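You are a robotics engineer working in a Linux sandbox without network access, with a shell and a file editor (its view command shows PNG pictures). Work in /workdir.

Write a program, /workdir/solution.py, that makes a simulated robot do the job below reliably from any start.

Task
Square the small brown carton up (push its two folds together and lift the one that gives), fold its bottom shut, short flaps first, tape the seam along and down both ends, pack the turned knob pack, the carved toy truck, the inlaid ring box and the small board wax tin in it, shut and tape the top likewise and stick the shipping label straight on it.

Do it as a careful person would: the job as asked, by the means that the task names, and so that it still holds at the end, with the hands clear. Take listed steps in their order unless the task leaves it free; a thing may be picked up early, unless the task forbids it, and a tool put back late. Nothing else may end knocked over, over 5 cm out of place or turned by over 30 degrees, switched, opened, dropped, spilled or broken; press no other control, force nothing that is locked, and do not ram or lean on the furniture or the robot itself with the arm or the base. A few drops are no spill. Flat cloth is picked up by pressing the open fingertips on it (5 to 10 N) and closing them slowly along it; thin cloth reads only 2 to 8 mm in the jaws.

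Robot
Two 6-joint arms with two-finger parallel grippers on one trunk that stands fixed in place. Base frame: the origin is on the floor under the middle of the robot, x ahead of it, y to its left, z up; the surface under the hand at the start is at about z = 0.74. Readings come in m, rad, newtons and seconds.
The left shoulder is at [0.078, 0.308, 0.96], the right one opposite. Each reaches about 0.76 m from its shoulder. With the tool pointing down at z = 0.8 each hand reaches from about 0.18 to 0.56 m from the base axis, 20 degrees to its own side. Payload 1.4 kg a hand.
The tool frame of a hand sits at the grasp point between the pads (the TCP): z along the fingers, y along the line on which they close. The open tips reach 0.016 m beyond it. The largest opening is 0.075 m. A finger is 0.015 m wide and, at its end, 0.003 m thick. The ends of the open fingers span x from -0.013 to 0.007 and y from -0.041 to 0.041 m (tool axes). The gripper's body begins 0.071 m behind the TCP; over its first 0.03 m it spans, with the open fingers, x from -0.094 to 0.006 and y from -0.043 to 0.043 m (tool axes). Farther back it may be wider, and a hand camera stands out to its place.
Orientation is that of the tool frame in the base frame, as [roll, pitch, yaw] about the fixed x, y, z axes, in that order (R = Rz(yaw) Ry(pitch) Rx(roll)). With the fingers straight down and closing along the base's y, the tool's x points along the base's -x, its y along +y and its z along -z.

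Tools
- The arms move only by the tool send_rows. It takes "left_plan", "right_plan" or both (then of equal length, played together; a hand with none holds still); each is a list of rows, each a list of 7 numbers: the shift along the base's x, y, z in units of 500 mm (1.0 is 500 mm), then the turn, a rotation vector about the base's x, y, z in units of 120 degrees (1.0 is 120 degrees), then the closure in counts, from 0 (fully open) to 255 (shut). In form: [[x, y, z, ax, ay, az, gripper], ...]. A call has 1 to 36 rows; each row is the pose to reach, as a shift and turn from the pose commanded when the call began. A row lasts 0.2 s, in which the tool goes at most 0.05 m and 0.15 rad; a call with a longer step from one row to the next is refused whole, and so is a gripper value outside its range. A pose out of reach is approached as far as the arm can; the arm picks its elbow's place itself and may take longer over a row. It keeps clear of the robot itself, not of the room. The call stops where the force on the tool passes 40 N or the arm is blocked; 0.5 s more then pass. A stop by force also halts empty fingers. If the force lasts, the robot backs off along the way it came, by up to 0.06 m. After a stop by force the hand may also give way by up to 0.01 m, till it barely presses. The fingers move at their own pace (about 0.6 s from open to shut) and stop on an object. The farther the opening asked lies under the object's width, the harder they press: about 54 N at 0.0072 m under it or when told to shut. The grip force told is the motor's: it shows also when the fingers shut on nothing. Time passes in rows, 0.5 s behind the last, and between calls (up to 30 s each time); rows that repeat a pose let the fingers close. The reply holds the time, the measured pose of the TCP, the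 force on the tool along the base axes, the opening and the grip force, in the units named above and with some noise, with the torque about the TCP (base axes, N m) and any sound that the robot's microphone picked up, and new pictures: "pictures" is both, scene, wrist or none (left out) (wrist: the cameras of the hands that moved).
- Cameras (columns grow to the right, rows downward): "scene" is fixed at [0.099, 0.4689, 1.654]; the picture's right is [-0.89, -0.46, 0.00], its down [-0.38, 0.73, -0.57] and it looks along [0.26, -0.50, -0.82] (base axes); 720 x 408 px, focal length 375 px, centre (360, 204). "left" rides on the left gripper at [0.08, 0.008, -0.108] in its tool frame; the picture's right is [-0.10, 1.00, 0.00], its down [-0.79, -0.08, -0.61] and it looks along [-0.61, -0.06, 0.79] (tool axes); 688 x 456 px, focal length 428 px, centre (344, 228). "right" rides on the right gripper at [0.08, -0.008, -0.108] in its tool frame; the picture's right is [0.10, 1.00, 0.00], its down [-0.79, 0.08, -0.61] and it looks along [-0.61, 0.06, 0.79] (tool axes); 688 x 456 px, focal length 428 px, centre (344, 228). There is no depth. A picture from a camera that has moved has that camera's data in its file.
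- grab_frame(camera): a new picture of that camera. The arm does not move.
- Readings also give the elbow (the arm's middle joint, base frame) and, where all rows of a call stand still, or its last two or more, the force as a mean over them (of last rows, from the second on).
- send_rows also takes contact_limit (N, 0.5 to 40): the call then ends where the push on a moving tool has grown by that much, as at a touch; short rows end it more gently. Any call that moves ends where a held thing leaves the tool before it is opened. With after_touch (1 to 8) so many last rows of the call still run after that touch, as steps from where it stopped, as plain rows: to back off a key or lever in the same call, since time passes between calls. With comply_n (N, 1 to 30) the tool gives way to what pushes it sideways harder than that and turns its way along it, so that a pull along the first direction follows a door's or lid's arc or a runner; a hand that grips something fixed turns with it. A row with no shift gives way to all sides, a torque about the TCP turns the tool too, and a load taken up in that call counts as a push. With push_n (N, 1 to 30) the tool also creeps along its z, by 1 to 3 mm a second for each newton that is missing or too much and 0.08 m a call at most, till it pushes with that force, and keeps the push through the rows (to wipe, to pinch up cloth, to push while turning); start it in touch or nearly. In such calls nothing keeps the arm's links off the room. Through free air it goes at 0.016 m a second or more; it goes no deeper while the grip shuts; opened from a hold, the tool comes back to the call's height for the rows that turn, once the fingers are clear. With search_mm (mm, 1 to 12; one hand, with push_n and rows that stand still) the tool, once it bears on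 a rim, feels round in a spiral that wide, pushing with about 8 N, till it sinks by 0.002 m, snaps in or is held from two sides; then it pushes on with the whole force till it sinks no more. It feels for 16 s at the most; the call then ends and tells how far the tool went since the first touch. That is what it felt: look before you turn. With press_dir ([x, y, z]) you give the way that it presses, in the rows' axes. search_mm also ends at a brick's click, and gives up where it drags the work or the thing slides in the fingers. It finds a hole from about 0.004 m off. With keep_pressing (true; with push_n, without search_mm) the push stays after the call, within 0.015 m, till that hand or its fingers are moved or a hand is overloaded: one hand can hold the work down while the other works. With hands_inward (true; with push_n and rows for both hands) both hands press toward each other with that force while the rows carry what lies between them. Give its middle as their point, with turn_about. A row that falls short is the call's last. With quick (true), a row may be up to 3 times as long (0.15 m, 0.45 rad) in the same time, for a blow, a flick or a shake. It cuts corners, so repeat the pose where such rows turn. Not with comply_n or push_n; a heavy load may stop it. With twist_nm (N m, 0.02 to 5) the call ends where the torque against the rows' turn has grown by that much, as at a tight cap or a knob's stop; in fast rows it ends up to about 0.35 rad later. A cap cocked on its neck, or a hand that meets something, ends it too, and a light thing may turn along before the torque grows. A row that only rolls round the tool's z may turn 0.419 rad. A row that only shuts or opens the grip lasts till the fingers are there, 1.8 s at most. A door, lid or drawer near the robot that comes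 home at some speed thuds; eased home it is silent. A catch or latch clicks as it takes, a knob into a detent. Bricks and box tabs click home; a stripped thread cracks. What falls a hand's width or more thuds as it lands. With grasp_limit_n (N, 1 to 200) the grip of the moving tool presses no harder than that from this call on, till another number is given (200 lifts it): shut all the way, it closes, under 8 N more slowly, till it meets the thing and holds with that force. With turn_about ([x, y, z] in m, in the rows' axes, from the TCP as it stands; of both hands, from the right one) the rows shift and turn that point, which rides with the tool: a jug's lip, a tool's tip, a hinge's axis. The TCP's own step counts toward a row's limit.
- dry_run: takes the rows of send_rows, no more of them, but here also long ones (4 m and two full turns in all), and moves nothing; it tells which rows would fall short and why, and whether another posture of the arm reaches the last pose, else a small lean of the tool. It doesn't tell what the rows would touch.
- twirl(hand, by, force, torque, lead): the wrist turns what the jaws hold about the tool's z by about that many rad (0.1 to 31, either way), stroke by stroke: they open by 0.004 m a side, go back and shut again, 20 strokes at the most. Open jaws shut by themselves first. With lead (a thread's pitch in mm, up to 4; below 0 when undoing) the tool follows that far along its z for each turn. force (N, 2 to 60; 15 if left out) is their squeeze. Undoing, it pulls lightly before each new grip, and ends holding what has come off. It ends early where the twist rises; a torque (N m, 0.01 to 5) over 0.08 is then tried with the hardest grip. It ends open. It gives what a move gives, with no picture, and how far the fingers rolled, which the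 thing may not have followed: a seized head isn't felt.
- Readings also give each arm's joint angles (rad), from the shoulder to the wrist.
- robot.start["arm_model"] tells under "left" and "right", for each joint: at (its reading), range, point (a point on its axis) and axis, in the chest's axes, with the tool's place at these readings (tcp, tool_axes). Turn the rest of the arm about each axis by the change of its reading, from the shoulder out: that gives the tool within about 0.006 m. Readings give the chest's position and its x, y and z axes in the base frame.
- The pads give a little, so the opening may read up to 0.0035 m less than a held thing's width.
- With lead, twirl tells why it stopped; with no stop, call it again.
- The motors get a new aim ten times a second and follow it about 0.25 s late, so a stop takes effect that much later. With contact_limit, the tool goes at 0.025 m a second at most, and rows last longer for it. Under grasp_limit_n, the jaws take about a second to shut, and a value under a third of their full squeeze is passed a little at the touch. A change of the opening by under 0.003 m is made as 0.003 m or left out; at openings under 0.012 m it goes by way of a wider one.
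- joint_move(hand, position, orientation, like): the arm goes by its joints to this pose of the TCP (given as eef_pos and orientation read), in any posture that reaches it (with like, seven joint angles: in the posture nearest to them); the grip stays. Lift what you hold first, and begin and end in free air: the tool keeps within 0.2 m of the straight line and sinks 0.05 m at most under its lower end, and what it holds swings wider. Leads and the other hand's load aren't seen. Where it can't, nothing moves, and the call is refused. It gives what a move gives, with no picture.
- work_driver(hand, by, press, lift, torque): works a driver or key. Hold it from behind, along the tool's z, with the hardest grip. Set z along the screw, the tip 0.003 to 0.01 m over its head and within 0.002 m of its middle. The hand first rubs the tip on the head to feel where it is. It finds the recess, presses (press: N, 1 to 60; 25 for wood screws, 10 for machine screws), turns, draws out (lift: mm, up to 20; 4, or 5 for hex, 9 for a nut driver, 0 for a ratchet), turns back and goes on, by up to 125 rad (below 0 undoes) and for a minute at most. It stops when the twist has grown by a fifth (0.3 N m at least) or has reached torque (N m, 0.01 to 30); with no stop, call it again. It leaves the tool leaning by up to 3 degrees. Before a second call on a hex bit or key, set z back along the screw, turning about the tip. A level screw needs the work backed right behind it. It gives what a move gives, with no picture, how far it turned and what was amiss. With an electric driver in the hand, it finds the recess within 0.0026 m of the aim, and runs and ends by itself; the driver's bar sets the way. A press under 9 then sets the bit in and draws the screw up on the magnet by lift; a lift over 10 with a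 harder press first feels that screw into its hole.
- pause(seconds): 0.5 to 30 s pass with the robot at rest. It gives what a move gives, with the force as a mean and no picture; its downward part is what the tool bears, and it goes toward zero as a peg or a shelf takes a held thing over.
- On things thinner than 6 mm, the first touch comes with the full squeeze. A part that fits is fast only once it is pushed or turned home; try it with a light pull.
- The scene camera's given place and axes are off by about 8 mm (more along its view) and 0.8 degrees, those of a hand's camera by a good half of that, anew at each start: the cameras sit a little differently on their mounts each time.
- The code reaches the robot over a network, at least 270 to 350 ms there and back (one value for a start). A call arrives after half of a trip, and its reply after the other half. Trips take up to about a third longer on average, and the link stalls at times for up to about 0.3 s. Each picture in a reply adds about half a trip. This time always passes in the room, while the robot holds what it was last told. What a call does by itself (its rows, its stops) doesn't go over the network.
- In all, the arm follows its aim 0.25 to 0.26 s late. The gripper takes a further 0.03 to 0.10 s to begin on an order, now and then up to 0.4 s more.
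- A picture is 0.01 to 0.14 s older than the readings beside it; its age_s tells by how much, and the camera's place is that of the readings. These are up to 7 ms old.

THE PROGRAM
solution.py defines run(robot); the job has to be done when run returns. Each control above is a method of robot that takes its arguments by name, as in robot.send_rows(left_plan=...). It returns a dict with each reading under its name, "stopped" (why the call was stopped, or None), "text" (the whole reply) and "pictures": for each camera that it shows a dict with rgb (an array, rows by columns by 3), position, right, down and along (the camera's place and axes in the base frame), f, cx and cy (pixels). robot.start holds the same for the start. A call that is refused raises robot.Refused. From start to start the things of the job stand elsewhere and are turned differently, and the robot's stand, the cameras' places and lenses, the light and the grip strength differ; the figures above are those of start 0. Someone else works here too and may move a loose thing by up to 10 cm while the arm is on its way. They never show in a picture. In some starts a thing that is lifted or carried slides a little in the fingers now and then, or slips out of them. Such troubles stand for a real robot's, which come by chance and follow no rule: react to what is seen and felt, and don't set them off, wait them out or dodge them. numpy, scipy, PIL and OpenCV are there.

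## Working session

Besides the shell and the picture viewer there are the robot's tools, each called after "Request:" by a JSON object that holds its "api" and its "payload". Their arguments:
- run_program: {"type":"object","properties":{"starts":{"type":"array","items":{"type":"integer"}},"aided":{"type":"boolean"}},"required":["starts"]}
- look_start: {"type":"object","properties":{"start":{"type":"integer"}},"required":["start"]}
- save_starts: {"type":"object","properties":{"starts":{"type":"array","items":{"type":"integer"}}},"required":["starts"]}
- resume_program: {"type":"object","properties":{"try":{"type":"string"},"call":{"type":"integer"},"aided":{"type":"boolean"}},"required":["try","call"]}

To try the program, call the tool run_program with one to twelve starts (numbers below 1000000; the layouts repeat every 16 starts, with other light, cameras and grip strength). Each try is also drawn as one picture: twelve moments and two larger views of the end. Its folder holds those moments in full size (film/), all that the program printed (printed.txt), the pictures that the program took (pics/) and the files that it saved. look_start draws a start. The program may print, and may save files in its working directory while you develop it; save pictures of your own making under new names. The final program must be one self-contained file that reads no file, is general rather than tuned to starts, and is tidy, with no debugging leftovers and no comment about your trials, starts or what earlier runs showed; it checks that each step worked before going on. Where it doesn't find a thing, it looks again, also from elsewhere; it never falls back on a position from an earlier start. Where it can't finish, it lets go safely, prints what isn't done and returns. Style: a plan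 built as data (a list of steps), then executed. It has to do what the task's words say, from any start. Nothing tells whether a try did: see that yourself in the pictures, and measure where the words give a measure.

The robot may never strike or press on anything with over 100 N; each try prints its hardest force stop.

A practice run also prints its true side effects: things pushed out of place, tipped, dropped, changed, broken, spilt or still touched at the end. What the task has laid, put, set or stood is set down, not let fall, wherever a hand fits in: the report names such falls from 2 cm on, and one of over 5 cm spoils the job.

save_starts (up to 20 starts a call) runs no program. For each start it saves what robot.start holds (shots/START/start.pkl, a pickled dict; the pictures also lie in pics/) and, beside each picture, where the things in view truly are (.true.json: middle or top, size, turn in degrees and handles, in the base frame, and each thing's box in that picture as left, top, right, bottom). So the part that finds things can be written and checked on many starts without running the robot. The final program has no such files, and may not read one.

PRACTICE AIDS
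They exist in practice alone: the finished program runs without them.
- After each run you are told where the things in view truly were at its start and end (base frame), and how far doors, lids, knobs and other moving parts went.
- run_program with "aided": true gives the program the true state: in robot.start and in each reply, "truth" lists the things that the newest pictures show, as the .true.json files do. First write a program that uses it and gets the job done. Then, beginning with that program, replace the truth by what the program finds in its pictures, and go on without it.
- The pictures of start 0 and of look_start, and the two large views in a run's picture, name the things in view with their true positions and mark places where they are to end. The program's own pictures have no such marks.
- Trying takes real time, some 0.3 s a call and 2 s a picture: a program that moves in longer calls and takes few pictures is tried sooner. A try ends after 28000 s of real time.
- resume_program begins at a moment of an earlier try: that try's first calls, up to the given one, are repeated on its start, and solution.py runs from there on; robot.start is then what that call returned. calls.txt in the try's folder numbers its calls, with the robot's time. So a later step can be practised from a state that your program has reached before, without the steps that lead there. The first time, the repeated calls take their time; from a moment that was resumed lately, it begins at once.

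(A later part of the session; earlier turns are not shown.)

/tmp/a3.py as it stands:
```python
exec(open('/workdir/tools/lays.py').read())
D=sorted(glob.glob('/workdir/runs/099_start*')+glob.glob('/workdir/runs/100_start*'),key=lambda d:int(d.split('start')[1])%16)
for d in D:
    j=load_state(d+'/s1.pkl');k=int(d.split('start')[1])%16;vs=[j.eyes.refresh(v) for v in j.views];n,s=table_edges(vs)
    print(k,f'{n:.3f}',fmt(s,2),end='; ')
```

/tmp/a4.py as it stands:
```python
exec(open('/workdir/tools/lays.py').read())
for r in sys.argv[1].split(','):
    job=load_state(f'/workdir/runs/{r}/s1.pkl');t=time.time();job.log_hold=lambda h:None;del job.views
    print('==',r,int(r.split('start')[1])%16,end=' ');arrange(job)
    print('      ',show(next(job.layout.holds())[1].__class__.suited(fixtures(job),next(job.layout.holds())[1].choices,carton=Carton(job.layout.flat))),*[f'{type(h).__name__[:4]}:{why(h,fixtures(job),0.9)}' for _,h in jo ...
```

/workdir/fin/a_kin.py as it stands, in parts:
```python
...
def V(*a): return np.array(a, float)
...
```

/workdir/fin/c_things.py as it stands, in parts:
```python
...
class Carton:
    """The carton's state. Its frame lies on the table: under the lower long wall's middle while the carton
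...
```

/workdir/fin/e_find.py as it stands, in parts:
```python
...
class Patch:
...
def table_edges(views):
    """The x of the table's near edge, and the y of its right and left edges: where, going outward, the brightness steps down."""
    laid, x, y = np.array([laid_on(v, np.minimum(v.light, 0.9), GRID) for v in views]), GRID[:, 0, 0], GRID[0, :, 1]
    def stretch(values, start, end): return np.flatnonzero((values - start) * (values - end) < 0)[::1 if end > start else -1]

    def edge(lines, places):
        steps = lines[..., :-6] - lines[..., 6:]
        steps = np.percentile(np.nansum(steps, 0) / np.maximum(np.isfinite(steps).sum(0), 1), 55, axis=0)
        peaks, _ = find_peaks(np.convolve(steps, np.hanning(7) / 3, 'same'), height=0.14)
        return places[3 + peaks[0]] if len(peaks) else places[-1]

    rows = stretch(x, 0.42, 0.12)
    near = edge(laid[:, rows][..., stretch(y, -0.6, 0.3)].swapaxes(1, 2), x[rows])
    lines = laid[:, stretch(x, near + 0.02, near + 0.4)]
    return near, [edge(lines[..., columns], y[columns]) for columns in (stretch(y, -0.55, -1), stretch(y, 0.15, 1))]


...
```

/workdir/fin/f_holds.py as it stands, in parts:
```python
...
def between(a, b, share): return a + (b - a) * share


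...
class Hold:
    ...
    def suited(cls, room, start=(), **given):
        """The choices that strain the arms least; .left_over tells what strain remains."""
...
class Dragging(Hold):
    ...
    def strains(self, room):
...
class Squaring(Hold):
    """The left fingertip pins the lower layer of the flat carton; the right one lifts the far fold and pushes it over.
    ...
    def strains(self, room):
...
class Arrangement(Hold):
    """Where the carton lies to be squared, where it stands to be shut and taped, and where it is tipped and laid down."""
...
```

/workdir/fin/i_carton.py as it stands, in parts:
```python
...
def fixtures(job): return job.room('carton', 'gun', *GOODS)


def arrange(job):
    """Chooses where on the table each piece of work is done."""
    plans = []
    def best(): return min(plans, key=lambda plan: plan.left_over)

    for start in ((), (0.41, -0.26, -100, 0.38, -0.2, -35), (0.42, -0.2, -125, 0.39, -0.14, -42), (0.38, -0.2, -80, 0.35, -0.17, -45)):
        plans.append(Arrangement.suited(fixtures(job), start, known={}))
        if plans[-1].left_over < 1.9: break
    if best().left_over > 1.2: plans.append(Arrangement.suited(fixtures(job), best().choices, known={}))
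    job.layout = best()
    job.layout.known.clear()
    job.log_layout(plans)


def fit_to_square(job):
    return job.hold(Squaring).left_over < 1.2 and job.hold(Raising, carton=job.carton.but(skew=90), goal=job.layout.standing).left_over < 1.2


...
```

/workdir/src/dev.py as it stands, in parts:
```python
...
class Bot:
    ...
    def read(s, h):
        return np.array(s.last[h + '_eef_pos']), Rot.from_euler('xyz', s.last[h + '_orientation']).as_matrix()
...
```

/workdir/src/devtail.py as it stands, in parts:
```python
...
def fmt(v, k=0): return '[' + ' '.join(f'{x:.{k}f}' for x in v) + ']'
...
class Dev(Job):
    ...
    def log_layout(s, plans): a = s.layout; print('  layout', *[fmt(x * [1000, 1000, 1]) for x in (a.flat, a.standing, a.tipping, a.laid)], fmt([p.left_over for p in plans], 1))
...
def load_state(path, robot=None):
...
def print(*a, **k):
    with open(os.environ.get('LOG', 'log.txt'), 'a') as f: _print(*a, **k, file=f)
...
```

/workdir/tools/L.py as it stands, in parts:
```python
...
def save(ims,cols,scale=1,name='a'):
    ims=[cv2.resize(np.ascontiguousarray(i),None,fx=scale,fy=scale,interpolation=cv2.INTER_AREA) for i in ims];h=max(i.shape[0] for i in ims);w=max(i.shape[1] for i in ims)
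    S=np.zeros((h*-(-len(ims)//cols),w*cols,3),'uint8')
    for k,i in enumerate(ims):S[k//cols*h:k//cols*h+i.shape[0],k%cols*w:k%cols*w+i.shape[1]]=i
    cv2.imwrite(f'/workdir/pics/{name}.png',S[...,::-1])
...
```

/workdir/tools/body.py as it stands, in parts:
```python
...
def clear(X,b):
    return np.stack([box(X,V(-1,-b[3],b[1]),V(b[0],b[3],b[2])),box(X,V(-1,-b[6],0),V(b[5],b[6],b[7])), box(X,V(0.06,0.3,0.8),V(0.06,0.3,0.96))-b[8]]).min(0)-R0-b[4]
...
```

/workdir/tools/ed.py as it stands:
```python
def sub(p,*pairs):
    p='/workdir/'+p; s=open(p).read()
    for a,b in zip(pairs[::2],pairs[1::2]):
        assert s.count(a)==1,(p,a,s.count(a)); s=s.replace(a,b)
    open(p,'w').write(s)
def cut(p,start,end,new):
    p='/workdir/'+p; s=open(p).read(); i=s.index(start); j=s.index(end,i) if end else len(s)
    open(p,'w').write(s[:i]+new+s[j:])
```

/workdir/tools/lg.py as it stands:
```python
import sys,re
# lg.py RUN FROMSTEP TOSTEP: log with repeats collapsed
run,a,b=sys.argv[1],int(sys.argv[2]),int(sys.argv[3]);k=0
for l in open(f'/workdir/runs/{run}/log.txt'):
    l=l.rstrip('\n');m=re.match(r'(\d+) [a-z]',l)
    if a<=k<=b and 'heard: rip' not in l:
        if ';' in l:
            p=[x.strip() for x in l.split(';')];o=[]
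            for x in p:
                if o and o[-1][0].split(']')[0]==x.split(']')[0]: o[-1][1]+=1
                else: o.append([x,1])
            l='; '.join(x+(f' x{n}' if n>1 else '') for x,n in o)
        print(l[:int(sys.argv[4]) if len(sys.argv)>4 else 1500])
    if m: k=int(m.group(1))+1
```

```bash
cd /workdir; cat > /tmp/e2.py <<'E'
exec(open('/workdir/tools/ed.py').read())
sub('fin/e_find.py','np.percentile(np.nansum(steps, 0) / np.maximum(np.isfinite(steps).sum(0), 1), 55, axis=0)','np.median(np.nansum(steps, 0) / np.maximum(np.isfinite(steps).sum(0), 1), 0)','height=0.14','height=0.16')
cut('fin/i_carton.py','def arrange(job):','def fit_to_square','''def flat_spots(room):
    """Spots, unlike one another, at which the flat carton may be squared; the likeliest first."""
    usual = [likely for likely, _ in Squaring.CHOICES.values()]
    spots = map(np.array, itertools.product(np.arange(0.36, 0.52, 0.025), np.arange(-0.28, -0.07, 0.03), range(-128, -59, 11)))
    spots = sorted(spots, key=lambda spot: norm(Squaring(usual, carton=Carton(spot)).strains(room)))
    while spots:
        yield spots[0]
        spots = [spot for spot in spots if norm((spot - spots[0]) / V(0.06, 0.07, 20)) > 1]


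def arrange(job):
    """Chooses where on the table each piece of work is done."""
    room, plans = fixtures(job), []
    def best(): return min(plans, key=lambda plan: plan.left_over)

    for (x, y, yaw), good_enough in zip(flat_spots(room), (1.2, 1.5, 1.8, 2, 2.5, 3)):
        plans.append(Arrangement.suited(room, (x, y, yaw, between(x, 0.36, 0.4), between(y, -0.1, 0.5), -42), known={}))
        if best().left_over < good_enough: break
    if best().left_over > 1.2: plans.append(Arrangement.suited(room, best().choices, known={}))
    job.layout = best()
    job.layout.known.clear()
    job.log_layout(plans)


''')
E
python3 /tmp/e2.py; python3 /tmp/a3.py; export OMP_NUM_THREADS=1 OPENBLAS_NUM_THREADS=1; python3 /tmp/a4.py 100_start51,100_start45,100_start49,099_start32,100_start50,100_start52,100_start54,100_start55,100_start56,100_start57 > /tmp/o1.txt 2>&1 & python3 /tmp/a4.py 100_start53,099_start29,099_start35,100_start59,100_start47,099_start26,099_start28,099_start30 > /tmp/o2.txt 2>&1; wait; echo; cat /tmp/o1.txt /tmp/o2.txt | sed 's/  */ /g;s/fold_//g'
```

```text
0 0.246 [-0.80 0.35]; 1 0.150 [-0.80 0.34]; 2 0.298 [-0.80 0.36]; 3 0.158 [-0.80 0.34]; 3 0.158 [-0.80 0.34]; 4 0.338 [-0.80 0.29]; 4 0.342 [-0.80 0.29]; 5 0.198 [-0.80 0.34]; 5 0.194 [-0.80 0.34]; 6 0.234 [-0.80 0.38]; 7 0.286 [-0.76 0.44]; 8 0.278 [-0.80 0.34]; 8 0.278 [-0.80 0.35]; 9 0.234 [-0.74 0.45]; 9 0.230 [-0.74 0.46]; 10 0.226 [-0.72 0.50]; 11 0.202 [-0.80 0.30]; 11 0.202 [-0.80 0.30]; 12 0.182 [-0.76 0.44]; 13 0.186 [-0.80 0.33]; 13 0.122 [-0.80 0.33]; 14 0.150 [-0.80 0.48]; 15 0.230 [-0.76 0.44]; 15 0.226 [-0.76 0.44]; 
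== 100_start51 3 layout [385 -270 -125] [383 -184 -54] [361 -217 -92] [354 -218 -99] [0.6]
 pin_x=-61 az=59 tilt=34 az=187 tilt=29 | 0.2 cpu 27
== 100_start45 13 layout [435 -241 -107] [414 -184 -42] [400 -236 -85] [354 -256 -99] [1.0]
 pin_x=-25 az=75 tilt=35 az=180 tilt=29 | 0.1 Tapi:r:behind=1.0 Tapi:r:behind=1.0 cpu 28
== 100_start49 1 layout [455 -233 -89] [408 -182 -42] [421 -184 -84] [415 -172 -94] [0.6]
 pin_x=-32 az=62 tilt=33 az=174 tilt=28 | 0.6 cpu 25
== 099_start32 0 layout [466 -191 -103] [412 -111 -41] [423 -102 -80] [424 -94 -98] [0.8]
 pin_x=-25 az=75 tilt=35 az=180 tilt=29 | 0.1 cpu 32
== 100_start50 2 layout [478 -157 -98] [409 -117 -42] [434 -110 -80] [434 -103 -95] [0.3]
 pin_x=-25 az=75 tilt=35 az=180 tilt=29 | 0.0 cpu 28
== 100_start52 4 layout [490 -117 -93] [432 -106 -44] [444 -105 -86] [440 -110 -92] [0.4]
 pin_x=-25 az=75 tilt=35 az=180 tilt=29 | 0.0 cpu 21
== 100_start54 6 layout [442 -229 -111] [427 -130 -35] [435 -108 -64] [421 -91 -80] [0.7]
 pin_x=-25 az=75 tilt=35 az=180 tilt=29 | 0.0 cpu 22
== 100_start55 7 layout [465 -142 -91] [418 -111 -40] [434 -103 -81] [425 -97 -96] [0.5]
 pin_x=-25 az=75 tilt=35 az=180 tilt=29 | 0.0 cpu 29
== 100_start56 8 layout [465 -156 -84] [424 -115 -34] [455 -106 -70] [450 -101 -91] [0.7]
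 pin_x=-25 az=75 tilt=35 az=178 tilt=29 | 0.4 cpu 32
== 100_start57 9 layout [472 -172 -101] [411 -124 -39] [433 -108 -74] [429 -94 -90] [0.6]
 pin_x=-25 az=75 tilt=35 az=180 tilt=29 | 0.0 cpu 34
== 100_start53 5 layout [462 -176 -98] [416 -122 -42] [440 -117 -80] [444 -114 -92] [0.2]
 pin_x=-25 az=75 tilt=35 az=180 tilt=29 | 0.1 cpu 29
== 099_start29 13 layout [471 -264 -109] [404 -174 -48] [388 -195 -90] [349 -203 -102] [1.4 2.3 2.3]
 pin_x=-25 az=75 tilt=35 az=180 tilt=29 | 0.4 Shor:l:work=1.4 r:work=1.3 cpu 60
== 099_start35 3 layout [385 -268 -125] [383 -185 -54] [364 -227 -92] [350 -222 -100] [0.7]
 pin_x=-61 az=59 tilt=34 az=188 tilt=29 | 0.2 cpu 27
== 100_start59 11 layout [462 -236 -111] [409 -142 -42] [422 -159 -78] [421 -165 -95] [0.5]
 pin_x=-25 az=75 tilt=35 az=180 tilt=29 | 0.2 cpu 26
== 100_start47 15 layout [466 -140 -90] [416 -88 -43] [443 -66 -84] [452 -63 -90] [2.0 1.7 1.0]
 pin_x=-25 az=75 tilt=35 az=180 tilt=29 | 0.0 Shor:r:work=1.0 cpu 70
== 099_start26 10 layout [463 -172 -103] [415 -110 -42] [429 -102 -78] [423 -96 -90] [0.3]
 pin_x=-25 az=75 tilt=35 az=180 tilt=29 | 0.1 cpu 31
== 099_start28 12 layout [465 -191 -94] [414 -113 -43] [419 -112 -85] [421 -105 -94] [0.3]
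 pin_x=-25 az=75 tilt=35 az=180 tilt=29 | 0.1 cpu 33
== 099_start30 14 layout [429 -190 -112] [421 -115 -38] [430 -117 -78] [422 -121 -92] [0.3]
 pin_x=-45 az=66 tilt=34 az=186 tilt=29 | 0.2 cpu 34
```

```bash
cd /workdir; cat > /tmp/e3.py <<'E'
exec(open('/workdir/tools/ed.py').read())
sub('fin/e_find.py','''        steps = lines[..., :-6] - lines[..., 6:]
        steps = np.median(np.nansum(steps, 0) / np.maximum(np.isfinite(steps).sum(0), 1), 0)
''','''        steps = np.ma.median(np.ma.masked_invalid(lines[..., :-6] - lines[..., 6:]).mean(0), 0).filled(0)
''','stretch(x, 0.42, 0.12)','stretch(x, 0.42, 0.132)')
E
python3 /tmp/e3.py; python3 /tmp/a3.py; echo; cat fin/j_seal.py fin/l_label.py
```

```text
0 0.246 [-0.80 0.35]; 1 0.154 [-0.80 0.34]; 2 0.298 [-0.80 0.36]; 3 0.158 [-0.80 0.34]; 3 0.158 [-0.80 0.34]; 4 0.338 [-0.80 0.29]; 4 0.342 [-0.80 0.29]; 5 0.194 [-0.80 0.34]; 5 0.194 [-0.80 0.34]; 6 0.234 [-0.80 0.38]; 7 0.286 [-0.76 0.44]; 8 0.278 [-0.80 0.34]; 8 0.278 [-0.80 0.35]; 9 0.234 [-0.75 0.46]; 9 0.230 [-0.74 0.46]; 10 0.230 [-0.72 0.50]; 11 0.202 [-0.80 0.30]; 11 0.202 [-0.80 0.30]; 12 0.182 [-0.76 0.44]; 13 0.182 [-0.80 0.33]; 13 0.170 [-0.80 0.33]; 14 0.150 [-0.70 0.48]; 15 0.230 [-0.76 0.44]; 15 0.226 [-0.76 0.44]; 

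# ---------------------------------------------------------------- shutting and taping an end

SHEARS = (0, 0.7, 1.4, 2.1, -1.5, -2.3, -3.1, -3.9, 0, 0.7, -0.7)       # N


def press_in(job, hold, hands):
    """Pushes the flaps in by stages, each with the force that the last one took. False where a flap catches for good.

    While the flaps pass the rim, a shear pulls the carton square so that they fit between its walls. Where one catches
    on a wall, more shear is tried, and then less.
    """
    shears = list(np.clip(0.27 * (90 - job.carton.skew), 0, 1.8) * (hold.DEEP > 90) + V(*SHEARS))
    efforts, lifts, history = np.ones(len(hands)), np.zeros(len(hands)), [np.full(len(hands), -90)] * 2
    for _ in range(34):
        angles, felt, sunk = np.transpose([hold.felt(hand, job.arms[hand]) for hand in hands])
        job.log_fold(angles, felt, sunk)
        if all((angles > hold.DEEP + hold.PAST - 4) | (angles > hold.DEEP - 17) & (angles < history[-2] + 3)): return True
        if 70 < angles.min() < min(100, history[-1].min() + 2.5): shears.pop(0)
        if not shears or np.ptp(angles) > 60 or any((sunk > 15) & (angles < 45)): break
        history.append(angles)
        if angles.mean() > 12: efforts = np.clip(0.3 * efforts + 0.7 * felt, 0.8, 1.7)
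        lifts = np.clip(lifts + 0.7 * sunk, 0, 12)
        goals = np.minimum(np.maximum(angles, 0) + 13, min(max(angles.min(), 0) + 28, hold.DEEP + hold.PAST))
        job.move({hand: hold.push(hand, goal, effort, 0, shears[0] * (50 < angles.min() < 100), lift)
                  for hand, goal, effort, lift in zip(hands, goals, efforts, lifts)}, step=5)
    return False


def fold_pair(job, kind):
    """Pushes two facing flaps well past where they are to stay, and holds them there while their creases set."""
    def standing(): return [hand for hand in HANDS if job.carton.upper[kind.FLAPS[hand]] < 0.7 * kind.REST]
    def pushes(*steps): return {hand: [hold.push(hand, *step) for step in steps] for hand in hands}

    hold, hands = job.hold(kind), standing() or HANDS
    starts = {hand: hold.push(hand, 0, 0, 24) if hand in hands else hold.brace(hand, 0).back(0, 30) for hand in HANDS}
    job.gather({hand: way.back(0, 30) for hand, way in starts.items()})
    for hand in {*HANDS} - {*hands}: job.move({hand: [hold.brace(hand, 0.3), hold.brace(hand, 1)]}, step=8, hold=2)
    job.move(pushes((0, 0, 24), (0, 0, 5)), step=15)
    done = press_in(job, hold, hands)
    if done: job.call('pause', seconds=CREASE_SETS)
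    reached = min(hold.DEEP, *(hold.felt(hand, job.arms[hand])[0] for hand in hands))
    job.move(pushes(*[(angle,) for angle in reached * V(0.8, 0.65, 0.47)]), step=15)
    job.withdraw({hand: arm.goal().back(0, 60) for hand, arm in job.arms.items()})
    job.carton = job.carton.with_flaps([kind.FLAPS[hand] for hand in hands], kind.REST if done else max(0.5 * reached, 0))
    job.see_carton()
    return done and not standing()


def fold_short(job):
    bring_back(job)
    if not fold_pair(job, ShortFolding): raise Trouble('a short flap does not stay folded')


def fold_long(job):
    """Folds the long flaps. They wedge on a short flap that has sprung up too far, which is then folded again."""
    bring_back(job)
    if fold_pair(job, LongFolding): return
    if job.carton.upper[::2].max() < 25: fold_short(job)
    raise Trouble('a long flap does not stay folded')


def up_and_over(job, hold):
    """Rolls the gun up the near wall, and on till it is felt to have gone over the edge."""
    end, push = hold.END, V(-5.5, 0, 0)
    job.play({'right': [hold.roller(end, hold.LOW), hold.roller(end, hold.LOW, push)],
              'left': [hold.shut(0, 40, V(0, 0, -16)), hold.shut(0, 40, V(3, 0, -16))]}, step=8, hold=3)
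    job.play({'right': hold.roller(end, 34, push)}, step=6)
    wall = hold.miss(job.right)[0]
    if abs(wall + hold.GIVE) > 16: raise Trouble('the roller does not meet the wall where it should')
    hold.off = V(wall + hold.GIVE, 0, 0)
    for down in range(26, -20, -5):
        job.play({'right': hold.roller(end, down, 0.8 * push)}, step=5)
        if hold.miss(job.right)[0] < -hold.GIVE - 5: break
    else:
        raise Trouble('the roller does not get over the edge')
    job.play({'right': [hold.roller(end - 16, 0, V(-2, 0, -1)), hold.roller(end - 20, 0, V(-0.5, 0, -6))],
              'left': hold.shut(0, 40, V(0, 0, -16))}, step=4, hold=1)


def over_and_down(job, hold):
    """Lets the roller over the far edge, rolls it down that wall and tips the gun till its blade cuts the tape."""
    end, push = -hold.END, V(5.5, 0, 0)
    hold.off = hold.off + UP * (hold.miss(job.right)[2] + hold.GIVE - 2)
    job.play({'right': [hold.roller(end + 8, 1, -3 * UP), hold.roller(end - 10, 8), hold.roller(end - 10, 31)]}, step=6)
    job.play({'right': hold.roller(end, 31, push), 'left': hold.steady(0, V(-3, 0, -16))}, hold=3)
    if hold.miss(job.right)[0] > 25: raise Trouble('the roller does not meet the wall where it should')
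    job.heard = ''
    job.play({'right': hold.roller(end, hold.LOW, push)}, step=5)
    for tipped in hold.CUT + V(0, 6, 12):
        job.play({'right': hold.roller(end, hold.LOW, push, tipped)}, turn=0.04, hold=1)
        if 'snap' in job.heard: break
    job.play({'right': [hold.roller(end, hold.LOW, ZERO, hold.CUT), hold.roller(end - 22, hold.LOW, ZERO, hold.CUT)],
              'left': hold.steady(0, V(0, 0, -16))}, step=8)


def lay_tape(job):
    """Tapes the seam in one stroke. Tells whether the tape was heard to pay out all along it without tearing."""
    hold, press = job.hold(Taping), -6 * UP
    job.go('left', hold.shut(62, 75)); job.settle('left')
    job.travel('right', hold.roller(hold.END + 25, hold.LOW), job.boxes('gun'), turn=0.08); job.settle('right')
    job.play({'left': [hold.shut(30, 75, -3 * UP), hold.shut(10, 60, -8 * UP), hold.shut(0, 40, -14 * UP)]}, step=10, hold=3)
    up_and_over(job, hold)
    job.heard = ''
    job.play({'right': hold.roller(hold.PAUSE, 0, press)}, step=7)
    job.carton = job.carton.but(upper=[90] * 4)
    job.withdraw({'left': hold.shut(25, 40)})
    job.play({'left': [hold.steady(30), hold.steady(3), hold.steady(0, -16 * UP)]}, step=10, hold=1)
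    job.play({'right': [hold.roller(x, 0, press) for x in (0, -55, -103)]}, step=8)
    laid = job.heard.count('rip') >= 3 and 'snap' not in job.heard
    over_and_down(job, hold)
    job.withdraw({'left': hold.steady(50)})
    job.rest('left', boxes=job.boxes('gun'))
    job.withdraw({'right': hold.roller(-hold.END - 22, -45, ZERO, hold.CUT)})
    if not laid: job.carton = hold.carton
    return laid


def tape_seen(job):
    """Whether the flaps are seen to stay shut, with tape all along their seam."""
    views = job.see_carton()
    at, top = job.carton.frame, job.carton.rim + BOARD
    contrasts = V(*[tape_contrast(views, at(x, 0, top), at.along(0, 1)) for x in range(-90, 91, 45)])
    job.log_tape(contrasts, views)
    return job.carton.upper.min() > 80 and (contrasts < 0.15).sum() < 2


def tape(job):
    if job.carton.upper[::2].min() < 0.7 * LongFolding.REST: fold_long(job)
    lay_gun_ready(job)
    pick(job, 'gun', lambda: (0, 'right', GUN_GRIP))
    laid = lay_tape(job)
    set_down(job, 'right')
    if not (tape_seen(job) and laid): raise Trouble('the tape does not lie as it should')

# ---------------------------------------------------------------- labelling

def labelling(job, room, spot):
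    holds = [Labelling.suited(room, carton=job.carton.but(spot=spot), feeder=job.spots['feeder'], roll=roll) for roll in (90, -90)]
    return min(holds, key=lambda hold: hold.left_over)


def make_way_to_label(job):
    """Slides the carton aside where it stands too near the feeder."""
    tried = []
    for aside in np.arange(0, 0.13, 0.025):
        tried.append(labelling(job, fixtures(job), job.carton.spot - V(0, aside, 0)))
        if tried[-1].left_over < 1: break
    hold = min(tried, key=lambda hold: hold.left_over)
    slide(job, Turning, hold.carton.spot, lambda job: labelling(job, fixtures(job), job.carton.spot).left_over < 1.2)


def peel(job, hold):
    """Pinches the label's end and peels it off the feeder."""
    for _ in range(3):
        views = list(job.tour('left', [on_table(*hold.feeder)(0, -30, LABEL_HEIGHT)] * 2, job.boxes(), (0.2, 0.28)))
        spot, share = fit_label(views, hold.feeder, (14, 8, 4))
        if share < 0.6: spot = feeder(views + [job.eyes.look('scene')])
        job.log_text(f'label {spot is not None and fmt(spot * V(1000, 1000, 1))} {share:.2f}')
        if spot is None: continue
        job.spots['feeder'] = hold.feeder = spot
        job.gather({'left': hold.peel(0, 30).back(40)})
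        job.move({'left': hold.peel(0, 30)}, step=8, hold=1); job.settle('left')
        job.move({'left': hold.peel(0)}, hold=3)
        job.log_text(f'gap {job.left.gap:.2f}')
        if 0.1 < job.left.gap < 1: return job.move({'left': [hold.peel(share) for share in (0.25, 0.5, 1)]}, step=5, hold=1)
        job.move({'left': hold.peel(0, 30)}, hold=2)
        job.withdraw({'left': hold.peel(0, 30).back(45)}, step=8)
    raise Trouble('the label cannot be taken')


def straighten(job, hold):
    """Holds the label over the carton, and takes out what it is seen to hang askew or aside."""
    x = V(hold.HALF - LABEL[1] * cos(55), 0, job.carton.rim + LABEL[1] * sin(55), 0, 45)
    for _ in range(2):
        job.go('left', hold.lay(55)); job.settle('left')
        sides = [job.carton.frame.along(ahead, -0.5, 1) for ahead in (0.1, 0.7)]
        views = list(job.tour('right', hold.hanging(x)[0][:1] * 2, job.boxes() + hold.hanging(x), (0.2, 0.32), sides))
        seen, share = fit_outline(views, hold.hanging, x, V(8, 8, 8, 8, 6), (20, 12, 6, 4), field=paper)
        job.log_hang(seen - x, share, views, hold.hanging(seen))
        if share < 0.4 or (abs(seen[1]) < 9 and abs(seen[3]) < 3): return
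        hold.aside, hold.askew = hold.aside + seen[1], hold.askew + seen[3]
    job.move({'left': hold.lay(55)}, step=8, hold=1)


def dab(job, hold, x, y):
    job.move({'right': hold.dab(x, y, 12)})
    job.move({'right': [hold.dab(x, y, 3), *(hold.dab(x, y, 0, force) for force in (2, 4, 6))]}, step=5, hold=1)


def label(job):
    hold = labelling(job, job.room('carton'), job.carton.spot)
    job.log_hold(hold)
    job.rest('right')
    peel(job, hold)
    straighten(job, hold)
    job.move({'left': [hold.lay(angle) for angle in (40, 25, 7)]}, step=5, hold=1)
    job.go('right', hold.dab(25, 0, 25))
    dab(job, hold, 25, 0)
    job.move({'left': hold.lay(7, 14)}, hold=2)
    job.withdraw({'left': hold.lay(7, 14).back(35)}, step=5)
    job.withdraw({'right': hold.dab(25, 0, 30)})
    job.rest('left')


def press_label(job):
    """Presses the whole label down, from the end that is stuck already to the one that was held."""
    hold = labelling(job, job.room('carton'), job.carton.spot)
    def seen():
        views = job.see_carton('right')
        return fit_outline(views, hold.hanging, V(-hold.HALF, 0, job.carton.rim + BOARD, 0, 0), V(10, 10, 0.5, 8, 0.5), (24, 14, 6, 4), field=paper)

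    (start, aside, _, askew, _), share = seen()
    if share < 0.5: raise Trouble('the label is not to be seen on the carton')
    hold.carton = job.carton
    job.go('right', hold.dab(45, 0, 25))
    for k, along in enumerate(np.linspace(LABEL[1] - 9, 7, 7)):
        for across in (-26, 0, 26)[::(-1) ** k]:
            x, y, _ = V(start, aside, 0) + Rz(askew) @ V(along, across, 0)
            dab(job, hold, x, y)
            job.move({'right': hold.dab(x, y, 10)})
    job.withdraw({'right': job.right.goal().back(0, 40)})
    x, share = seen()
    job.log_text(f'label lies {fmt(x, 1)} {share:.2f}')
    if share < 0.5 or abs(x[3]) > 8: raise Trouble('the label does not lie straight')
```

```bash
cd /workdir; python3 tools/lg.py 100_start55 16 19 170 | grep -v "^#" | head -50; echo ======; python3 tools/lg.py 100_start55 17 17 170 | head -42
```

```text
  Turning 0.00 0.00 0 -75 0 18 0 75 0 8 0 | 0.0
  Turning 0.00 0.00 0 -75 0 18 0 75 0 8 0 | 0.0
  ['[4 6]', '[0 6]']
  ['[3 5]', '[0 5]']
  ['[3 5]', '[0 5]']
  see #728 [416 -123 -38] 0.78 n5 sk90 [90 90 90 90] err[0 -2 2]-0
16 make way to the label #728 cpu7 real1875 m268 
  Labelling -1 -16 19 33 130 18 90 | 0.1
  label [639 113 -66] 0.78
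  gap 0.10
  label [641 114 -67] 0.70
  gap 0.10
  label [644 111 -67] 0.70
  gap 0.10
  TROUBLE #768 label: the label cannot be taken
  see #780 [418 -123 -38] 0.63 n5 sk90 [90 90 90 90] err[2 -1 2]-0
  Labelling -1 -16 19 33 130 18 90 | 0.1
  label [642 112 -66] 0.73
  gap 0.10
  label [644 113 -66] 0.65
  gap 0.10
  label [645 112 -67] 0.68
  gap 0.10
  TROUBLE #819 label: the label cannot be taken
  see #831 [417 -122 -38] 0.78 n5 sk90 [90 90 90 90] err[1 -1 2]-0
  Labelling -1 -16 19 33 130 18 90 | 0.1
  label [644 110 -67] 0.95
  gap 0.30
  hang [1.8 -1.1 1.9 0.6 -1.5] 0.76 0.0
17 stick the label on #860 cpu14 real2127 m268 bt=90 ft=90 lt=95 lW=88 rt=90 c[465 -61 792]-38/90
  see #865 [417 -123 -38] 0.90 n3 sk90 [90 90 90 90] err[-0 -2 2]0
  see #935 [418 -124 -39] 0.87 n3 sk90 [90 90 90 90] err[4 -2 2]-1
  label lies [-60.1 -0.9 108.0 0.4 0.2] 0.92
18 press the label down #935 cpu3 real2238 m268 
  gun #941 0.0 r10[381 -563 46][574 -431 19]
19 put the tape gun back #963 cpu2 real2288 m268 
======
  Labelling -1 -16 19 33 130 18 90 | 0.1
  label [639 113 -66] 0.78
#735 l[-13 259 87] F[-0 -0 0] g30 bt=90 ft=90 lt=95 lW=88 rt=91 c[465 -61 792]-38/90
#736 l[-15 256 85] F[1 0 0] g30 
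#737 l[2 273 81] F[0 0 -0] g30 
#738 l[14 283 74] F[-0 0 -0] g30 
#739 l[4 274 87] F[1 1 -2] 
  gap 0.10
#740 l[5 275 85] F[-0 -0 -1] g30 
#741 l[-31 243 87] F[0 0 0] g30 
  label [641 114 -67] 0.70
#749 l[-15 259 84] F[-0 -0 0] g30 
#750 l[-15 260 84] F[-0 -0 0] g30 
#751 l[3 276 82] F[0 0 -0] g30 
#752 l[13 285 71] F[0 0 0] g30 
#753 l[13 285 71] F[0 -0 0] g30 
#754 l[4 277 87] F[0 0 -1] 
  gap 0.10
#755 l[5 279 86] F[-1 -1 -1] g30 
#756 l[-29 246 87] F[0 0 0] g30 
  label [644 111 -67] 0.70
#762 l[-9 259 87] F[-0 0 0] g30 
#763 l[6 274 82] F[0 0 -0] g30 
#764 l[19 283 72] F[0 0 0] g30 
#765 l[16 284 71] F[-0 -0 0] g30 
#766 l[6 275 90] F[1 1 -2] 
  gap 0.10
#767 l[6 278 90] F[1 0 -2] g30 
#768 l[-26 246 88] F[-0 -0 1] g30 
  TROUBLE #768 label: the label cannot be taken
#769 l[-30 236 141] F[1 1 -1] g30 r[69 -346 299] F[0 -0 1] 
  see #780 [418 -123 -38] 0.63 n5 sk90 [90 90 90 90] err[2 -1 2]-0
  Labelling -1 -16 19 33 130 18 90 | 0.1
  label [642 112 -66] 0.73
#787 l[-14 256 87] F[1 1 -1] g31 
#788 l[-12 255 87] F[1 1 -1] g31 
#789 l[5 270 90] F[1 1 -2] g31 
#790 l[15 282 74] F[1 1 -1] g31 
#791 l[4 273 86] F[2 2 -4] 
  gap 0.10
#792 l[4 273 82] F[1 1 -2] g30 
#793 l[-28 240 96] F[1 1 -1] g30 
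```

```bash
cd /workdir; for d in runs/099_start* runs/100_start*; do echo $d $(grep -E "^  (label \[|gap |Labelling)" $d/log.txt | tr '\n' ';' | sed 's/Labelling//g;s/label//g;s/33 130 18 90//g;s/  */ /g'); done; python3 - <<'E'
exec(open('/workdir/tools/L.py').read())
for d in sorted(glob.glob('/workdir/runs/100_start*/s17.pkl')):
    j=load_state(d);t=j.T.get('shipping label');print(d[-10:-8],fmt(V(*t['centre'])*1000),t['yaw'],fmt(j.spots['feeder']*V(1000,1000,1)))
E
```

```text
runs/099_start24
runs/099_start26 0 0 15 | 0.0; [581 78 -125] 0.83; gap 0.30;
runs/099_start27 -4 -44 15 33 128 18 96 | 0.2; [550 -8 -74] 0.77; gap 0.00; [551 -6 -72] 0.30; gap 0.00; [549 -8 -74] 0.49; gap 0.00; -4 -42 15 33 128 18 97 | 0.1; [551 -7 -74] 0.80; gap 0.40;
runs/099_start28 -1 -13 19 33 129 18 94 | 0.1; [499 95 -118] 0.59; gap 0.20;
runs/099_start29
runs/099_start30 2 14 19 33 136 19 123 | 0.1; [489 176 -102] 0.73; gap 0.30;
runs/099_start31
runs/099_start32 -3 -29 16 | 0.1; [598 51 -101] 0.95; gap 0.20;
runs/099_start35
runs/099_start36
runs/099_start37
runs/099_start41
runs/100_start45 -8 -39 16 33 127 19 116 | 0.2; [506 -8 -62] 0.62; gap 0.20;
runs/100_start47 0 -4 17 33 129 18 98 | 0.0; [589 131 -105] 0.72; gap 0.20;
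runs/100_start49 -0 -4 15 | 0.0; [465 25 -66] 0.75; gap 0.30;
runs/100_start50 0 0 15 | 0.0; [639 95 -110] 0.88; gap 0.20;
runs/100_start51
runs/100_start52 -12 -49 14 33 128 18 97 | 0.4; [707 -82 -92] 1.00; gap 0.20;
runs/100_start53 0 2 20 33 128 18 96 | 0.1; [524 82 -101] 0.78; gap 0.00; [525 82 -101] 1.00; gap 0.30;
runs/100_start54
runs/100_start55 -1 -16 19 | 0.1; [639 113 -66] 0.78; gap 0.10; [641 114 -67] 0.70; gap 0.10; [644 111 -67] 0.70; gap 0.10; -1 -16 19 | 0.1; [642 112 -66] 0.73; gap 0.10; [644 113 -66] 0.65; gap 0.10; [645 112 -67] 0.68; gap 0.10; -1 -16 19 | 0.1; [644 110 -67] 0.95; gap 0.30;
runs/100_start56 -1 -20 15 | 0.0; [629 36 -102] 0.89; gap 0.30;
runs/100_start57 -0 -8 17 | 0.0; [562 121 -113] 0.84; gap 0.20;
runs/100_start59 -7 -48 19 34 127 18 98 | 0.3; [551 -7 -74] 0.72; gap 0.00; [552 -7 -74] 0.59; gap 0.00; [554 -7 -73] 0.69; gap 0.00; -6 -39 22 34 116 18 128 | 1.3; [550 -9 -74] 0.53; gap 0.40;
45 [509 12 815] -59.0 [505 -8 -62]
47 [597 139 815] -103.0 [588 132 -105]
49 [474 21 815] -66.0 [461 22 -65]
50 [638 81 815] -111.0 [637 97 -109]
52 [706 -79 815] -91.0 [708 -83 -91]
53 [520 82 815] -101.0 [525 83 -101]
55 [640 112 815] -67.0 [637 112 -67]
56 [640 32 815] -102.0 [630 36 -101]
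57 [575 106 815] -115.0 [562 121 -112]
59 [543 -17 815] -75.0 [547 -7 -74]
```

```bash
cd /workdir; cat fin/b_bot.py
```

```text
# ---------------------------------------------------------------- moving

class Way:
    """A waypoint: the tool point pt at p, the tool turned to R, the fingers gap mm open, exerting the force F at pt.

    None keeps what is. With joints, the way there is straight in joint angles rather than in space.
    """

    def __init__(self, p=None, R=None, gap=None, F=ZERO, pt=TIP, joints=False):
        self.p, self.R, self.gap, self.F, self.pt, self.joints = p, R, gap, V(*F), pt, joints

    def but(self, **changes):
        other = copy.copy(self); vars(other).update(changes)
        return other

    def back(self, mm, up=0):
        """The same, drawn back along the tool and raised, without force."""
        return self.but(p=self.p + (UP * up - self.R[:, 2] * mm) / 1000, F=ZERO)

    def solve(self, hand): return ik(hand, self.p - self.R @ self.pt, self.R)


def joint_way(hand, q, gap=None): return Way(*fk(hand, q), gap, pt=ZERO, joints=True)


class Arm:
    """One arm: where it is meant to be, and the aim that puts it there in spite of soft joints and friction."""
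    adrift = False                      # whether the robot's command may differ from the one last sent

    def __init__(self, hand, reply):
        self.hand = hand
        self.offset = np.zeros(6)       # true joint angles less the readings
        self.take(reply); self.reset(); self.release()
        self.opening = 75 if self.gap > 70 else 0

    def take(self, reply):
        self.read = V(*reply[self.hand + '_eef_pos']), Rotation.from_euler('xyz', reply[self.hand + '_orientation']).as_matrix()
        self.q_read = ik(self.hand, *self.read)[0]
        self.gap = reply[self.hand + '_finger_gap'] * 1000

    def reset(self):
        self.sent, self.q = self.read, self.q_read + self.offset
        self.slip, self.trim, self.push = np.zeros((3, 6))

    def release(self):
        self.load = None                # where a held weight acts, in the tool frame, and that weight
        self.held = np.zeros((0, 3))    # points on a held thing, in the tool frame

    def holds(self): return self.load is not None and self.gap > 10

    def pose(self, pt=TIP):
        p, R = fk(self.hand, self.q_read + self.offset)
        return p + R @ pt, R

    def goal(self, pt=TIP):
        p, R = fk(self.hand, self.q)
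        return Way(p + R @ pt, R, pt=pt)

    def give(self, q, pt, F): return jacobian(self.hand, q, pt).T @ F / STIFF

    def exerts(self, pt=TIP):
        """The force that the hand exerts at pt, from how far the joints trail their aim."""
        q = self.q_read + self.offset
        trail = ik(self.hand, *self.sent)[0] - self.q_read - self.slip * DRAG
        if self.load: trail -= self.give(q, self.load[0], UP * self.load[1])
        return np.linalg.lstsq(jacobian(self.hand, q, pt).T / (STIFF * DRAG)[:, None], trail / DRAG, rcond=None)[0]

    def solve(self, p, R, pt):
        q = ik(self.hand, p - R @ pt, R)[0]
        if norm(fk(self.hand, q)[0] + R @ pt - p) > 1e-4 or to_limits(q - self.offset).min() < -0.03:
            raise Trouble(f'the {self.hand} arm cannot reach {np.round(p, 3)}')
        return q

    def ends(self, way):
        now = self.goal(way.pt)
        return now.p, now.R, now.p if way.p is None else way.p, now.R if way.R is None else way.R

    def count(self, way, step, turn):
        p0, R0, p1, R1 = self.ends(way)
        joints = abs(self.solve(p1, R1, way.pt) - self.q).max()
        return math.ceil(max(norm(p1 - p0) * 1000 / step, norm(logR(R1 @ R0.T)) / turn, joints / turn, 1) - 1e-6)

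    def rows(self, way, n):
        p0, R0, p1, R1 = self.ends(way); turn = logR(R1 @ R0.T)
        q0, q1 = self.q, self.solve(p1, R1, way.pt)
        push0, push1 = self.push, self.give(q1, way.pt, way.F)
        if way.gap is not None: self.opening = way.gap
        rows = []
        for k in np.arange(1, n + 1) / n:
            q = q0 + (q1 - q0) * k if way.joints else self.solve(p0 + (p1 - p0) * k, rotv(turn * k) @ R0, way.pt)
            self.slip = np.clip(self.slip + (q - self.q) / 0.003, -1, 1)
            self.trim = self.trim * np.exp(-abs(q - self.q) / 0.015)
            self.q, self.push = q, push0 + (push1 - push0) * k
            aim = q - self.offset + self.slip * DRAG + self.push + self.trim
            if self.load: aim += self.give(q, self.load[0], UP * self.load[1])
            rows.append((*fk(self.hand, np.clip(aim, Q_LOW + 0.008, Q_HIGH - 0.008)), counts(self.opening)))
        return rows


def clearance(hand, q, points, boxes):
    """How far an arm, with these points in its tool frame, stays from the table and the boxes."""
    p, R = fk(hand, q); P = p + points @ R.T
    return min(P[:, 2].min() - TABLE, distance(P, boxes).min(), arm_room(hand, q, boxes).min())


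class Bot:
    """Both arms, and the calls that move them."""

    def __init__(self, robot):
        self.robot, self.reply = robot, robot.start
        self.arms = {hand: Arm(hand, robot.start) for hand in HANDS}
        self.left, self.right = self.arms.values()
        self.rng, self.heard = np.random.default_rng(0), ''
        self.near, self.sides = 0.35, (-0.6, 0.3)       # the table's near edge (x), and its right and left edges (y)

    def call(self, name, **args):
        self.reply = getattr(self.robot, name)(**args)
        if 'left_eef_pos' in self.reply:
            for arm in self.arms.values(): arm.take(self.reply)
        self.heard += ''.join(line for line in self.reply.get('text', '').splitlines() if line.startswith('heard'))
        if self.reply.get('stopped'):
            for hand, arm in self.arms.items():
                arm.reset(); arm.adrift = False
                if f'({hand} hand): the held thing left' in self.reply['stopped']: arm.release()
        return self.reply

    def realign(self):
        """Rows are relative, so an arm whose rows have fallen short is told its pose anew."""
        for arm in filter(lambda arm: arm.adrift, self.arms.values()):
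            with contextlib.suppress(self.robot.Refused):
                self.call('joint_move', hand=arm.hand, position=arm.sent[0].tolist(), like=list(self.reply[arm.hand + '_joint angles']),
                          orientation=Rotation.from_matrix(arm.sent[1]).as_euler('xyz').tolist())
                arm.adrift = False

    def own_room(self, hand):
        """A function of an arm's posture: how far the robot reckons it to be from its body and from the other arm."""
        other = balls(OTHER[hand], ik(OTHER[hand], *self.arms[OTHER[hand]].sent)[0])

        def room(q):
            X, r = balls(hand, q - self.arms[hand].offset)
            return min(leeway(hand, X, r), apart(X, r, *other))
        return room

    def move(self, ways, step=30, turn=0.12, hold=0, **options):
        """Plays each hand's waypoints together, in rows of step mm. False where the robot stopped them."""
        ways = {self.arms[h]: w if isinstance(w, list) else [w] for h, w in ways.items()}
        rows, before = {a: [] for a in ways}, {a: dict(vars(a)) for a in ways}
        try:
            for k in range(max(map(len, ways.values()))):
                now = {a: w[k] for a, w in ways.items() if k < len(w)}
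                n = max(a.count(w, step, turn) for a, w in now.items())
                for a in ways: rows[a] += a.rows(now[a], n) if a in now else rows[a][-1:] * n
        except Trouble:
            for a in ways: vars(a).update(before[a])
            raise
        short = [{a: (*a.sent, 0) for a in ways}]
        for row in zip(*rows.values()):
            pairs = {a: (p0, R0, p - p0, logR(R @ R0.T), grip) for (a, (p0, R0, _)), (p, R, grip) in zip(short[-1].items(), row)}
            n = math.ceil(max(max(norm(d) / 0.048, norm(t) / 0.145, 0.001) for _, _, d, t, _ in pairs.values()))
            short += [{a: (p + d * j / n, rotv(t * j / n) @ R, grip) for a, (p, R, d, t, grip) in pairs.items()} for j in range(1, n + 1)]
        short = short[1:] + short[-1:] * hold
        for k in range(0, len(short), 36):
            part = short[k:k + 36]
            plans = {a.hand + '_plan': [[*map(float, (p - a.sent[0]) / 0.5), *map(float, logR(R @ a.sent[1].T) / rad(120)), grip]
                                        for p, R, grip in (row[a] for row in part)] for a in ways}
            self.call('send_rows', **plans, **options)
            if self.reply['stopped']: return False
            if 'out of reach' in self.reply['text']:
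                for a in ways: a.reset(); a.adrift = True
                self.realign()
                return False
            for a in ways: a.sent = part[-1][a][:2]
        return True

    def play(self, ways, **options):
        """Like move, where the work cannot go on after a stop."""
        if not self.move(ways, **options) and self.reply['stopped']: raise Trouble(self.reply['stopped'].split(';')[0])

    def settle(self, *hands, within=1.5, tries=2):
        """Takes out what is left between goal and readings, in free air."""
        for _ in range(tries):
            off = [a for a in map(self.arms.get, hands) if norm(a.pose()[0] - a.goal().p) > within / 1000]
            if not off: return
            for a in off:
                miss = a.q - a.q_read - a.offset
                miss *= abs(miss) > 0.002
                slip = np.where(miss == 0, a.slip, np.sign(miss))
                a.trim, a.slip = a.trim + miss * (0.5 + 0.5 * (slip * a.slip > 0.5)), slip
            self.move({a.hand: Way() for a in off}, hold=1)

    def route(self, hand, goal, gap, boxes, wanted):
        """Joint postures that lead a hand to the posture goal, clear of the boxes and of the other arm.

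        What the hand holds stays over the table.
        """
        arm, own_room = self.arms[hand], self.own_room(hand)
        points = np.vstack([hand_points(gap / 1000), hand_points(arm.gap / 1000)[:len(FINGER)], arm.held])
        ends = [(fk(hand, q), V(clearance(hand, q, points, boxes) - 0.004, own_room(q) - 0.002)) for q in (arm.q, goal)]

        def free(q):
            p = fk(hand, q)[0]
            need = np.min([(wanted, wanted - 0.015)] + [have + 0.15 * norm(p - p0) for (p0, _), have in ends], 0)
            over_table = not arm.load or p[0] > min(self.near + 0.06, *(p0[0] - 0.01 for (p0, _), _ in ends))
            return over_table and own_room(q) > need[1] and clearance(hand, q, points, boxes) > need[0]

        def open_between(a, b): return all(map(free, np.linspace(a, b, int(abs(b - a).max() / 0.045) + 3)[1:-1]))

        def shortened(path):
            k = next(k for k in range(len(path) - 1, 0, -1) if k == 1 or open_between(path[0], path[k]))
            return [path[k]] + (shortened(path[k:]) if k + 1 < len(path) else [])

        def guesses(k):
            """Postures about k from the ends of the way, or that far above it."""
            (p, R), _ = ends[self.rng.integers(2)]
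            q, margin = ik(hand, p + (UP - R[:, 2] * self.rng.uniform() + self.rng.normal(size=3) * 0.5) * k, rotv(self.rng.normal(size=3) * k * 2) @ R)
            yield arm.q + (goal - arm.q) * np.clip(self.rng.uniform(-0.3, 1.3), 0, 1) + V(0, -2.2, self.rng.uniform(-1, 1), 0, 0, 0) * k
            if margin > 0.08: yield from (q, q + (goal - arm.q) * self.rng.uniform(-0.6, 0.6) * (self.rng.random(6) < 0.5))

        if open_between(arm.q, goal): return [goal]
        trees = [[arm.q]], [[goal]]     # the free paths from each end
        for spread in np.linspace(0.02, 0.3, 300):
            for q in guesses(spread * self.rng.uniform(0.3, 1.5)):
                if to_limits(q - arm.offset).min() < 0.06 or not free(q): continue
                reached = []
                for paths in trees:
                    nearest = sorted(paths, key=lambda path: norm((path[-1] - q) * V(1, 1, 1, 0.6, 0.6, 0.4)))[:2]
                    path = next((path for path in nearest if open_between(path[-1], q)), None)
                    if path: paths.append(path + [q]); reached.append(path)
                if len(reached) == 2: return shortened(reached[0] + [q] + reached[1][::-1])
        raise Trouble(f'the {hand} hand finds no free way')

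    def travel(self, hand, way, boxes, turn=0.13):
        """Takes a hand through free air to a waypoint, or as near to it as the robot lets it."""
        arm = self.arms[hand]; gap = arm.opening if way.gap is None else way.gap
        options = {} if arm.load else {'grasp_limit_n': FULL_SQUEEZE}
        for wanted in (0.025, 0.04, 0.055):
            path = self.route(hand, arm.solve(way.p, way.R, way.pt), gap, boxes, wanted)
            if self.move({hand: [joint_way(hand, q, gap) for q in path]}, step=45, turn=turn, hold=1, **options): return self.realign()
            if self.reply['stopped']: break
            if norm(arm.pose(way.pt)[0] - way.p) < 0.015: return
        raise Trouble(f'the {hand} hand was stopped on its way')
```

```bash
cd /workdir; python3 tools/lg.py 100_start59 17 17 120 | head -42; echo; python3 tools/lg.py 100_start53 17 17 120 | head -18;  echo; python3 tools/lg.py 100_start55 17 17 120 | grep -B7 -A2 "gap 0.3"; python3 tools/lg.py 100_start52 17 17 120 | head -9; python3 tools/lg.py 100_start45 17 17 120 | head -9
```

```text
  Labelling -7 -48 19 34 127 18 98 | 0.3
  label [551 -7 -74] 0.72
#647 l[-93 181 82] F[-0 0 0] g31 bt=90 ft=90 lt=95 lW=88 rt=91 c[452 -151 792]-44/90
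#648 l[-93 184 86] F[0 -0 -0] g31 
#649 l[-69 188 81] F[1 0 -0] g31 
#650 l[-53 188 77] F[-1 -0 -0] g31 
#651 l[-54 187 74] F[-1 0 0] g31 
#652 l[-69 188 84] F[3 1 -2] 
  gap 0.00
#653 l[-69 188 82] F[3 1 -2] g30 
#654 l[-114 180 85] F[0 0 0] g30 
  label [552 -7 -74] 0.59
#663 l[-69 187 81] F[1 0 -1] g31 
#664 l[-55 189 72] F[1 0 -0] g31 
#665 l[-56 190 73] F[1 0 -0] g31 
#666 l[-70 190 85] F[1 0 -1] 
  gap 0.00
#667 l[-70 191 85] F[1 0 -1] g30 
#668 l[-115 182 87] F[-0 -0 0] g30 
  label [554 -7 -73] 0.69
#675 l[-91 183 85] F[1 0 -0] g31 
#676 l[-67 188 82] F[1 0 -0] g31 
#677 l[-52 190 75] F[0 0 -0] g31 
#678 l[-67 190 83] F[2 1 -2] 
  gap 0.00
#679 l[-67 191 81] F[-1 -0 -0] g31 
#680 l[-113 182 85] F[1 0 -0] g31 
  TROUBLE #680 label: the label cannot be taken
#681 l[-121 177 139] F[1 1 -1] g31 r[50 -282 285] F[-0 -0 1] 
  see #692 [411 -201 -42] 0.74 n5 sk90 [90 90 90 90] err[4 12 2]2
  Labelling -6 -39 22 34 116 18 128 | 1.3
  label [550 -9 -74] 0.53
#700 l[-84 185 85] F[-0 -0 2] g30 
#701 l[-61 188 87] F[-1 -0 2] g30 
#702 l[-50 196 67] F[-1 -0 3] g30 
#703 l[-48 196 73] F[-2 -0 3] g30 
#704 l[-61 191 86] F[0 -0 0] 
  gap 0.40
#705 l[-63 187 165] F[-0 0 2] 
#707 l[5 -2 199] F[1 -0 2] 
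#708 l[3 -3 190] F[1 -0 3] 
  hang [7.1 -5.3 -1.4 1.3 0.2] 0.90 1.0

  Labelling 0 2 20 33 128 18 96 | 0.1
  label [524 82 -101] 0.78
#693 l[-98 183 91] F[-1 -0 0] g30 
#694 l[-101 182 87] F[1 0 -0] g30 
#695 l[-80 192 81] F[1 0 -1] g30 
#696 l[-67 201 71] F[1 -0 -0] g30 
#697 l[-67 200 72] F[-1 -0 1] g30 
#698 l[-77 192 86] F[2 1 -2] 
  gap 0.00
#699 l[-79 191 83] F[2 0 -2] g30 
#700 l[-119 172 92] F[-0 0 0] g30 
  label [525 82 -101] 1.00
#706 l[-77 193 80] F[-0 -0 -0] g30 
#707 l[-67 201 71] F[1 0 -0] g30 
#708 l[-65 202 73] F[0 -0 -0] g30 
#709 l[-76 194 85] F[2 0 -3] 
  gap 0.30
#710 l[-81 191 160] F[1 0 -1] 

  Labelling -1 -16 19 33 130 18 90 | 0.1
  label [644 110 -67] 0.95
#839 l[-11 257 85] F[1 1 -1] g30 
#840 l[-8 255 87] F[1 1 -2] g30 
#841 l[5 271 91] F[1 1 -2] g30 
#842 l[18 283 75] F[1 1 -1] g30 
#843 l[8 274 86] F[1 1 -3] 
  gap 0.30
#844 l[2 270 162] F[1 1 -1] 
#846 l[5 -5 195] F[1 -0 -1] 
  Labelling -12 -49 14 33 128 18 97 | 0.4
  label [707 -82 -92] 1.00
#750 l[106 183 84] F[4 1 -1] g30 
#751 l[107 180 83] F[1 0 -1] g30 
#752 l[130 179 82] F[4 1 -1] g30 
#753 l[146 175 76] F[-0 -0 -0] g30 
#754 l[146 178 77] F[2 0 -1] g30 
#755 l[130 182 84] F[6 1 -3] 
  gap 0.20
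  Labelling -8 -39 16 33 127 19 116 | 0.2
  label [506 -8 -62] 0.62
#639 l[-120 187 83] F[1 0 -0] g30 bt=90 ft=90 lt=91 lW=88 rt=90 c[467 -168 792]-35/90
#640 l[-100 200 80] F[-0 0 -0] g30 
#641 l[-98 200 82] F[0 -0 -0] 
  gap 0.20
#642 l[-101 197 157] F[-1 -0 1] 
#644 l[2 -5 193] F[-1 0 1] 
#645 l[3 -5 197] F[-1 0 0] 
```

```bash
cd /workdir; python3 - <<'E'
exec(open('/workdir/tools/L.py').read())
import json
for run in ('100_start59',):
    j=load_state(f'/workdir/runs/{run}/s17.pkl');print(j.n,j.T['shipping label'],j.T.get('label feeder'))
    fs=sorted(glob.glob(f'/workdir/runs/{run}/pics/*_left.png'),key=lambda f:int(os.path.basename(f).split('_')[0]))
    print([os.path.basename(f) for f in fs[-16:]])
    save([cv2.imread(f)[...,::-1] for f in fs[-12:-4]],4,0.5)
E
```

```text
640 {'name': 'shipping label', 'centre': [0.543, -0.017, 0.815], 'size': [0.076, 0.114, 0.0], 'yaw': -75.0, 'tilt': 0, 'foot_top_z': [0.814, 0.816]} {'name': 'label feeder', 'centre': [0.568, -0.01, 0.777], 'size': [0.12, 0.118, 0.075], 'yaw': -75.0, 'tilt': 0, 'foot_top_z': [0.74, 0.815]}
['605_left.png', '607_left.png', '659_left.png', '661_left.png', '680_left.png', '682_left.png', '690_left.png', '692_left.png', '703_left.png', '706_left.png', '717_left.png', '720_left.png', '732_left.png', '734_left.png', '742_left.png', '744_left.png']
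```

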